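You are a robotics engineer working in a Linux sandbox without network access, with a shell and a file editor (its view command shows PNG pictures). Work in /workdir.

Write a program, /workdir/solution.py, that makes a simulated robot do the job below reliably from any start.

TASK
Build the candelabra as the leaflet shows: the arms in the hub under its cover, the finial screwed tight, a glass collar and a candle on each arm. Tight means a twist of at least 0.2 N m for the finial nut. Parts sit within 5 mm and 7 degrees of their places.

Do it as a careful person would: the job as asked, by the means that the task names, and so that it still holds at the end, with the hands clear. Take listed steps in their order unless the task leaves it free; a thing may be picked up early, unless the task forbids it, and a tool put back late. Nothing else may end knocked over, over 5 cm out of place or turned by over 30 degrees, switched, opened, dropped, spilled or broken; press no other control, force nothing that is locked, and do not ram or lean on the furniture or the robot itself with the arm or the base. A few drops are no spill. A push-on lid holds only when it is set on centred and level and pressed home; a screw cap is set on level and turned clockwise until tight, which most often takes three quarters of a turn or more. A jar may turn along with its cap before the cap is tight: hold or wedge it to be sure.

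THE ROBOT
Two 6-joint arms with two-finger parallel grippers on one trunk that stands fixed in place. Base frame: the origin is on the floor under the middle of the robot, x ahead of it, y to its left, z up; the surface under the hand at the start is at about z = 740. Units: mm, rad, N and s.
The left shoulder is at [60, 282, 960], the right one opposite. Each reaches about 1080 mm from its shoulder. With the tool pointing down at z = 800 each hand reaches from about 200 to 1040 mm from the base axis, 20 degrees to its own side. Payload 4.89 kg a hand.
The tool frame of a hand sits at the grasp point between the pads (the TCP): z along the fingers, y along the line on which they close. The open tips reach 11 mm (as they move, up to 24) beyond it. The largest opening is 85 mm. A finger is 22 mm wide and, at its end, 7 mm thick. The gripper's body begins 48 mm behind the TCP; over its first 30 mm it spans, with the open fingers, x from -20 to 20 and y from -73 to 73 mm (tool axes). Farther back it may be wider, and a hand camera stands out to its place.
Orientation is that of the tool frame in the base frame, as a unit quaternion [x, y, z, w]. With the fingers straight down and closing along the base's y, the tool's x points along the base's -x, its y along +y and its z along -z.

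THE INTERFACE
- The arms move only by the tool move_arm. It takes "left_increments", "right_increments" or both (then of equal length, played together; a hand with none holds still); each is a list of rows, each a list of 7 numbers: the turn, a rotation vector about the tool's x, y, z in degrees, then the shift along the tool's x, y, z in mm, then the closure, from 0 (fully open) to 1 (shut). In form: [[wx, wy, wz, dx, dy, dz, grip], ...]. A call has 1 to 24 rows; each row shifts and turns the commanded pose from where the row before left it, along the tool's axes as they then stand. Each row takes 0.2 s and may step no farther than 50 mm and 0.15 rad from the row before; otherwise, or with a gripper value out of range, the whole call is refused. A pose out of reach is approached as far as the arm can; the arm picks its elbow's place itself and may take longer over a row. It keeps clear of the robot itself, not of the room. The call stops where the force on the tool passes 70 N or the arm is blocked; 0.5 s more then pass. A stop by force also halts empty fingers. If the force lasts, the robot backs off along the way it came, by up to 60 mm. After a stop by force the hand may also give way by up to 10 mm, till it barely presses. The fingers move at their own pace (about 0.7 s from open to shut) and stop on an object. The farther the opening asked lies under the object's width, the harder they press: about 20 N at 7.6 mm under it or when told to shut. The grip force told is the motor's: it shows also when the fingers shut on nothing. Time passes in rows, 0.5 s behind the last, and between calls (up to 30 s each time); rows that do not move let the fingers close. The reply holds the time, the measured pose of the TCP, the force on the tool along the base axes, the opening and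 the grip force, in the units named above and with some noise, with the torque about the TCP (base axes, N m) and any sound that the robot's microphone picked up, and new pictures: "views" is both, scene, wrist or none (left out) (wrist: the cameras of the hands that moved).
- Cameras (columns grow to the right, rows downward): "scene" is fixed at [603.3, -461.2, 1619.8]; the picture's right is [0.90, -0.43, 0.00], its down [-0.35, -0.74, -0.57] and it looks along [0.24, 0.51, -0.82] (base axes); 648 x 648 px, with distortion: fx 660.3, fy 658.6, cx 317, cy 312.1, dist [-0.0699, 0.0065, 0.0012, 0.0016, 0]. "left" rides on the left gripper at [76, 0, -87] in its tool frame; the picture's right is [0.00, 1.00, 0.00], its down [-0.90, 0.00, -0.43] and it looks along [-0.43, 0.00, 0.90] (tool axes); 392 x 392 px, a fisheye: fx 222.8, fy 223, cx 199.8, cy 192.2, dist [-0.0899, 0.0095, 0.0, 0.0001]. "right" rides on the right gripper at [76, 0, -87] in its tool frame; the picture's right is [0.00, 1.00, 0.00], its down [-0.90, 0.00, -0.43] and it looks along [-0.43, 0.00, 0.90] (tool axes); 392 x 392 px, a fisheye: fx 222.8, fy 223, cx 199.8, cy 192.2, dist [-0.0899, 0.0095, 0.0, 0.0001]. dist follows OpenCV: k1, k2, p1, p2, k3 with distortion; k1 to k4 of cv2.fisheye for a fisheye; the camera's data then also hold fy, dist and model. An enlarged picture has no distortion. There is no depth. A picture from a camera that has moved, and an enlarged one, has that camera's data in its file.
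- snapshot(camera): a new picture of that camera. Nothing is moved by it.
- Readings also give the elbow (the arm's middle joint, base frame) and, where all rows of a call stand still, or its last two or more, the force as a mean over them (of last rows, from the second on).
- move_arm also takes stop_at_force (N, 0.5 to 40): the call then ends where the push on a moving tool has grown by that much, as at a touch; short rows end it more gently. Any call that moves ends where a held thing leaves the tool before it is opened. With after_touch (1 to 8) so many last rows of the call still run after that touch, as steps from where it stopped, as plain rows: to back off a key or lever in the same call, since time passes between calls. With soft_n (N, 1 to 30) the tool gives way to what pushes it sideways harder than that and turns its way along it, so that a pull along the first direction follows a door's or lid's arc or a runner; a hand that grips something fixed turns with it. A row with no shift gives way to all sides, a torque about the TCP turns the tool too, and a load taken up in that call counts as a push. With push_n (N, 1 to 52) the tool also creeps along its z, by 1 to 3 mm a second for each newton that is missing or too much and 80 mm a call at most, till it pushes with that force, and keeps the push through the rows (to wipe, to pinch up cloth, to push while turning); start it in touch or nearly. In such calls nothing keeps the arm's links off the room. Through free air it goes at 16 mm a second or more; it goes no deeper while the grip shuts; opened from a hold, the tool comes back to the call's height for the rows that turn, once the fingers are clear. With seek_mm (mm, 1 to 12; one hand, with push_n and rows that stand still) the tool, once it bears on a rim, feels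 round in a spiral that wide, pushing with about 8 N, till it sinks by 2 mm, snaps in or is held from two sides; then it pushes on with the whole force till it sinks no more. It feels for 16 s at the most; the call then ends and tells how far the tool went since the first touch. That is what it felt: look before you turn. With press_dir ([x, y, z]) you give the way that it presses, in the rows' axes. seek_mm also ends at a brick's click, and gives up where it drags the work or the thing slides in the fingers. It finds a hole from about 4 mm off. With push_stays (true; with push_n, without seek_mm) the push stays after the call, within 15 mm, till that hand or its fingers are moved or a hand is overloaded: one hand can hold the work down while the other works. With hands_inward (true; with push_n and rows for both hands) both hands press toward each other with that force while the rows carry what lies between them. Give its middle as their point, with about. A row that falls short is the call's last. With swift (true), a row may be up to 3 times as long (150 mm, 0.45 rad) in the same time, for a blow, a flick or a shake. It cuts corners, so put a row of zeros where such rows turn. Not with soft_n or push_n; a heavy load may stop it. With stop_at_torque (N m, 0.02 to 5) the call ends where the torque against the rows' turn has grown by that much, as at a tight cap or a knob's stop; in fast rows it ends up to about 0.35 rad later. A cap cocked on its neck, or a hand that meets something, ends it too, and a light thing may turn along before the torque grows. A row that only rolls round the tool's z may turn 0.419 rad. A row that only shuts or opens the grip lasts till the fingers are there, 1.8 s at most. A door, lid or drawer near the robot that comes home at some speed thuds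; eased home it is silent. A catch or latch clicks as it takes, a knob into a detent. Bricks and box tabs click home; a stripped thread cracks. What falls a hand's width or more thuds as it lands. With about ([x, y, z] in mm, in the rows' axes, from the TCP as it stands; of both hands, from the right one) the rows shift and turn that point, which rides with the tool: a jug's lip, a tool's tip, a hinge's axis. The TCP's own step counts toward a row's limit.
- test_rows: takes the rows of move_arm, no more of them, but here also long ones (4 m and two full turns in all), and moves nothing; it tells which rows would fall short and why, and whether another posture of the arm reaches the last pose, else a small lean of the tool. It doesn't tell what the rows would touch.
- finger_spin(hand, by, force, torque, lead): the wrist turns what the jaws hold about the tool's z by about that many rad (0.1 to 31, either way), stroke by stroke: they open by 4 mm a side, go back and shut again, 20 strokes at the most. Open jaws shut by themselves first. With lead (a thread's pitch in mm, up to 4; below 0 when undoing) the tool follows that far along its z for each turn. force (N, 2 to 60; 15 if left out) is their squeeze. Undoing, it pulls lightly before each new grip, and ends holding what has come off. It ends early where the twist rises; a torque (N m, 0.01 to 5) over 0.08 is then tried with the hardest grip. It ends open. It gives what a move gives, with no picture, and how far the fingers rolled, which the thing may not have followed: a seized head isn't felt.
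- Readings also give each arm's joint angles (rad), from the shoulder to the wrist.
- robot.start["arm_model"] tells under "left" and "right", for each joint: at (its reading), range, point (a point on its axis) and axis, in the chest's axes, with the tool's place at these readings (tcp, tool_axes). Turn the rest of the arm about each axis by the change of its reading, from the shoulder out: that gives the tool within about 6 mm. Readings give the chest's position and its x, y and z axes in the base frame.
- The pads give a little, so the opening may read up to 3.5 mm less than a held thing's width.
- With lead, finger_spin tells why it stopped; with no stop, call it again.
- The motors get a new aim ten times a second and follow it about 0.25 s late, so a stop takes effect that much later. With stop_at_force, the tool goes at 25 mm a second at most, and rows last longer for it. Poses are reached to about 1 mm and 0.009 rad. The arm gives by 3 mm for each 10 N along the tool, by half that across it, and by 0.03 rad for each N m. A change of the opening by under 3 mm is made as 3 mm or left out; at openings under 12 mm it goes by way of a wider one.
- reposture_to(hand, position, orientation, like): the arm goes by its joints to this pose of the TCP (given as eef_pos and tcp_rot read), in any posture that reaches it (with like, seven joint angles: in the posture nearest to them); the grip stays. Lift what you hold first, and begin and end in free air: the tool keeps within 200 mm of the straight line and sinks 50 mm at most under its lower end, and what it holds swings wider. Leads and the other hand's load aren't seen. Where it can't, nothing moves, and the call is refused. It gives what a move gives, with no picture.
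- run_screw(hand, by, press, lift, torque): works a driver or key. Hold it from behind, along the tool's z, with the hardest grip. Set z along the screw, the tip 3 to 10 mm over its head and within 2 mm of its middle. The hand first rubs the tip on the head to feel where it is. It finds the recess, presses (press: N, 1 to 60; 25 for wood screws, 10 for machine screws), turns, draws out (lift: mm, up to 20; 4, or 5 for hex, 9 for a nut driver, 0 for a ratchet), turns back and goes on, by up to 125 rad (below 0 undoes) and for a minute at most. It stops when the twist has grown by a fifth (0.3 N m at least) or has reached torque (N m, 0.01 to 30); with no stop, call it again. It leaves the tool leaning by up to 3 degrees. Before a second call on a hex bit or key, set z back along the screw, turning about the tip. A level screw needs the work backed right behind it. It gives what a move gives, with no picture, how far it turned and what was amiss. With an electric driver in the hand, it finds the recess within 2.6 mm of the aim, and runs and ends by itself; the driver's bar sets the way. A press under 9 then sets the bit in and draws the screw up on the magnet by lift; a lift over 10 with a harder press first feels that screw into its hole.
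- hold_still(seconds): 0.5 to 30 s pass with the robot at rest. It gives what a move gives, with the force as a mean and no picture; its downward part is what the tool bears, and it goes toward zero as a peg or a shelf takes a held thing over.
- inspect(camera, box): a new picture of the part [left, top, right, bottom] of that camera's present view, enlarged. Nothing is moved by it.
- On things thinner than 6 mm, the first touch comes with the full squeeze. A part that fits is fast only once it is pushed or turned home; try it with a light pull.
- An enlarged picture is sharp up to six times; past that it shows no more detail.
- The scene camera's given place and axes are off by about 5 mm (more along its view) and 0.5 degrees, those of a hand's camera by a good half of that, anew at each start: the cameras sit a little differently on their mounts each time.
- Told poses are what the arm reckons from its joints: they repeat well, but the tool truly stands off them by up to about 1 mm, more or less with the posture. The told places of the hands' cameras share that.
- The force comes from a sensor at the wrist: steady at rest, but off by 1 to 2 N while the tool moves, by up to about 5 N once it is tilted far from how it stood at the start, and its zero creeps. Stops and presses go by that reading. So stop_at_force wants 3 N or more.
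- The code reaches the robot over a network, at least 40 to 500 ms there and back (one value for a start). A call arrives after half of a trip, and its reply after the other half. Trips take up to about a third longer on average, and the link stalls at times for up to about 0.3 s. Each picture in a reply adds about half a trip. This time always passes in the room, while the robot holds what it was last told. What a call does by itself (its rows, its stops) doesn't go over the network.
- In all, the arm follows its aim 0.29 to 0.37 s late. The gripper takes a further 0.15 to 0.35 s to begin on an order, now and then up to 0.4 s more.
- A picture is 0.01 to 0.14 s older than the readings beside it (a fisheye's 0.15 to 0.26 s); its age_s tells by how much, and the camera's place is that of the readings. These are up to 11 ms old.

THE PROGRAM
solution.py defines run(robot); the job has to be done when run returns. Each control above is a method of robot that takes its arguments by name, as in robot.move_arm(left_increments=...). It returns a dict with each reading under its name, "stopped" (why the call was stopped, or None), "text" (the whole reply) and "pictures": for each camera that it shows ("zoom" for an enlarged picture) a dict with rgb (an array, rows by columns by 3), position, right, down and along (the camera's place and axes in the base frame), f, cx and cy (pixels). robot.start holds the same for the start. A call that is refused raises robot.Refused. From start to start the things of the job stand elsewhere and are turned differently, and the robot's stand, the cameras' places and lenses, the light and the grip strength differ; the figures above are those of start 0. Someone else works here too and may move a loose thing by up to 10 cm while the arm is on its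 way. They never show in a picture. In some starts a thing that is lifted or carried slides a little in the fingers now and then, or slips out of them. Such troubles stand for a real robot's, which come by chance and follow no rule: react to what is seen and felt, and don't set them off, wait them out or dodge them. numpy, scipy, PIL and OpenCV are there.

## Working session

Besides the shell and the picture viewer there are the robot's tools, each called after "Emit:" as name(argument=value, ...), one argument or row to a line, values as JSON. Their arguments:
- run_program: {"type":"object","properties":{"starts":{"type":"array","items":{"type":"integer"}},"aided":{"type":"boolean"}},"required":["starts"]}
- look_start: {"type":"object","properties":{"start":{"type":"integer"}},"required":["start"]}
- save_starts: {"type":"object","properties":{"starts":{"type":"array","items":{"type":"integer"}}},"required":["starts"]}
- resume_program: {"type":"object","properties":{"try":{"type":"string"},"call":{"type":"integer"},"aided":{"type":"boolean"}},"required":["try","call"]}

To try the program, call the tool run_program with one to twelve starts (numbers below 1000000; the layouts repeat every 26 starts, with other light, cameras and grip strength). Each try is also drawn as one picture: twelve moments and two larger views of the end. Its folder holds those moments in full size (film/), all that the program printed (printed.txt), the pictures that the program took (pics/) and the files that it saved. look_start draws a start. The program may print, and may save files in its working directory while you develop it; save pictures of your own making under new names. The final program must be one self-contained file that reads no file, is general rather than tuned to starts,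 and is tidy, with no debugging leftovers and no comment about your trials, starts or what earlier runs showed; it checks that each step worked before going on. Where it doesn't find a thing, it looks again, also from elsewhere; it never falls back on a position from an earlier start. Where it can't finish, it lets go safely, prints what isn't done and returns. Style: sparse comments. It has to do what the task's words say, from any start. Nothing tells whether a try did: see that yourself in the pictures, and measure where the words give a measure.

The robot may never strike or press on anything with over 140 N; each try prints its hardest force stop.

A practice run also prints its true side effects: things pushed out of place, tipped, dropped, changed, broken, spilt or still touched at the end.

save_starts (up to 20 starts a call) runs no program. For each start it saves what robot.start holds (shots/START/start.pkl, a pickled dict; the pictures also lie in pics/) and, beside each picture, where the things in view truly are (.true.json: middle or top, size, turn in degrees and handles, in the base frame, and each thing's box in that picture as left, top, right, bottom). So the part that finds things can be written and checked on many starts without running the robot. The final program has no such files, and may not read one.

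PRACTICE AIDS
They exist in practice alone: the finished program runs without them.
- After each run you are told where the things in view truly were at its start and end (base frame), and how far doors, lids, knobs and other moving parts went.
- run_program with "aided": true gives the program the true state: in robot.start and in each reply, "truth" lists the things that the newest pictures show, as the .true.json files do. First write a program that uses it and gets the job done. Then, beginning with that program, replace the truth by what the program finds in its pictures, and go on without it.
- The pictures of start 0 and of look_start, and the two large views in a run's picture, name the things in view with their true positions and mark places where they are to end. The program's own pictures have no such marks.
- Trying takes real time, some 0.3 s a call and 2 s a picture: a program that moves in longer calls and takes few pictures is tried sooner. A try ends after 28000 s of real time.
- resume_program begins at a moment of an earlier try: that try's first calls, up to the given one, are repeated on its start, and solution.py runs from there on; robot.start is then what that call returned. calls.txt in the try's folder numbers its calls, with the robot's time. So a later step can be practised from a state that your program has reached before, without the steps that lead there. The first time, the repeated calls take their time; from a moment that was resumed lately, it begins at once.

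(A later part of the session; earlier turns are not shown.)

View /workdir/runs/040_start1045/film.png

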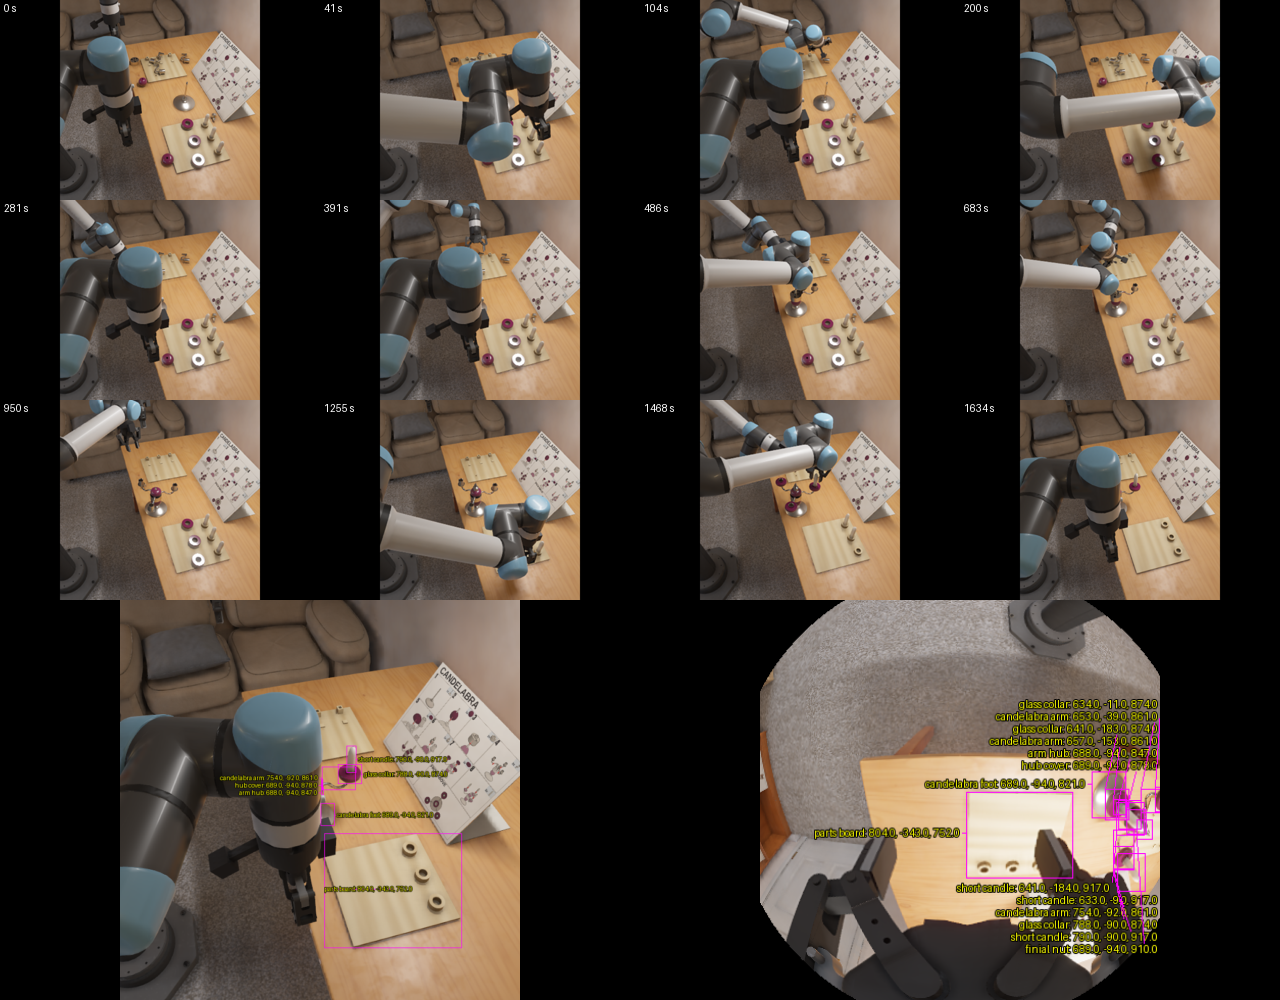

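```bash
cd /workdir && cmp solution.py dev/final_039.txt && cmp solution.py runs/040_start1045/solution.py && echo same && grep -nE "open\(|pickle|truth|np\.load|imread|imwrite|#D|sleep" solution.py; python3 - <<'E'
import glob,os
from PIL import Image, ImageDraw
runs=sorted(glob.glob('runs/039_*'))+sorted(glob.glob('runs/040_*'))
M=Image.new('RGB',(6*260,4*260))
for k,r in enumerate(runs):
    p=sorted(glob.glob(r+'/pics/*.png'))[-1]
    im=Image.open(p).convert('RGB').resize((260,260),Image.LANCZOS)
    ImageDraw.Draw(im).text((4,4),r[-4:],fill=(255,255,0))
    M.paste(im,(k%6*260,k//6*260))
M.save('ends_039_040.png')
print(len(runs))
E
cat runs/039_*/printed.txt runs/040_*/printed.txt | sort | uniq -c; grep -l "slipped" runs/039_*/printed.txt runs/040_*/printed.txt | wc -l
```

```text
same
24
     24 The candelabra is built.
      1 Trying again, as the arm does not seem to sit in its place.
      1 Trying again, as the arm slipped out of the fingers.
      4 Trying again, as the bead slipped out of the fingers.
      1 Trying again, as the collar slipped out of the fingers.
      1 Trying again, as the cover slipped out of the fingers.
      1 Trying again, as the fingers did not close well on the finial.
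      1 Trying again, as the finial cannot be brought to its place in this grasp.
      1 Trying again, as the finial has slid in the fingers.
      1 Trying again, as the finial slipped out of the fingers.
      2 Trying again, as the foot was not where it had been.
      1 Trying again, as the hub slipped out of the fingers.
      1 Trying again, as there is no clear way for the right arm.
6
```

View /workdir/ends_039_040.png

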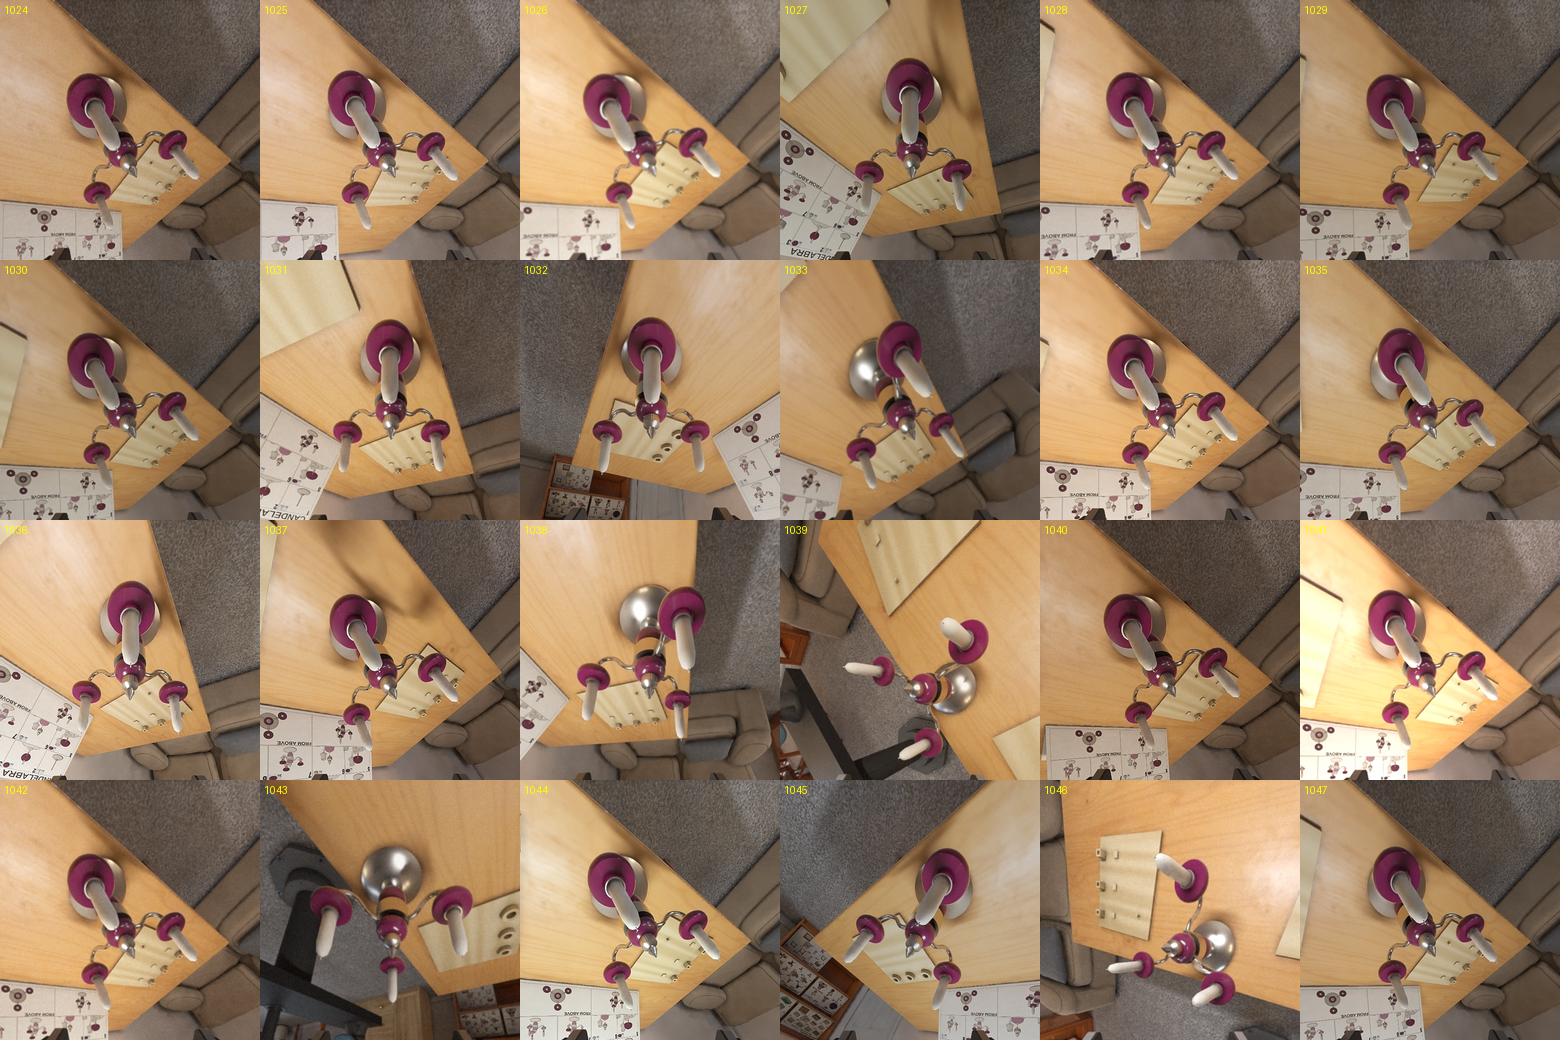

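```bash
cd /workdir && ls -d runs/00[0-4]* && for r in runs/00[0-2]*; do echo "== $r"; wc -l < $r/solution.py; wc -l < $r/calls.txt; head -c 700 $r/solution.py; echo; done; cat runs/029_start13/printed.txt | tail -2; cat runs/029_start21/printed.txt | tail -2;  cat runs/037_start1014/printed.txt | tail -2
```

```text
runs/002_start0
runs/003_start0
runs/004_start0
== runs/002_start0
12
7
import numpy as np, cv2
def run(robot):
    print(robot.start.keys())
    print(robot.start['text'])
    print(robot.start['arm_model'])
    print(robot.start.get('truth'))
    for b in ([290,10,560,330],[320,20,450,150],[400,80,540,220],[300,110,430,240],[370,170,510,310],[140,120,320,300],[230,350,480,600]):
        r=robot.inspect(camera='scene',box=b)
        p=r['pictures']['zoom']
        print({k:(v if k!='rgb' else v.shape) for k,v in p.items()})
    print(r['text'])
    print(r.keys())

Stopped, as 'tray'. Not done: foot, bead, hub, arm, arm, arm, cover, finial, collar, collar, collar, candle, candle, candle.
Trying again, as the candelabra was not found.
Stopped, as the candelabra was not found. Not done: bead, hub, arm, arm, arm, cover, finial, collar, collar, collar, candle, candle, candle.
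Trying again, as the arm cannot be brought to its place in this grasp.
Stopped, as the arm cannot be brought to its place in this grasp. Not done: arm, cover, finial, collar, collar, collar, candle, candle, candle.
```

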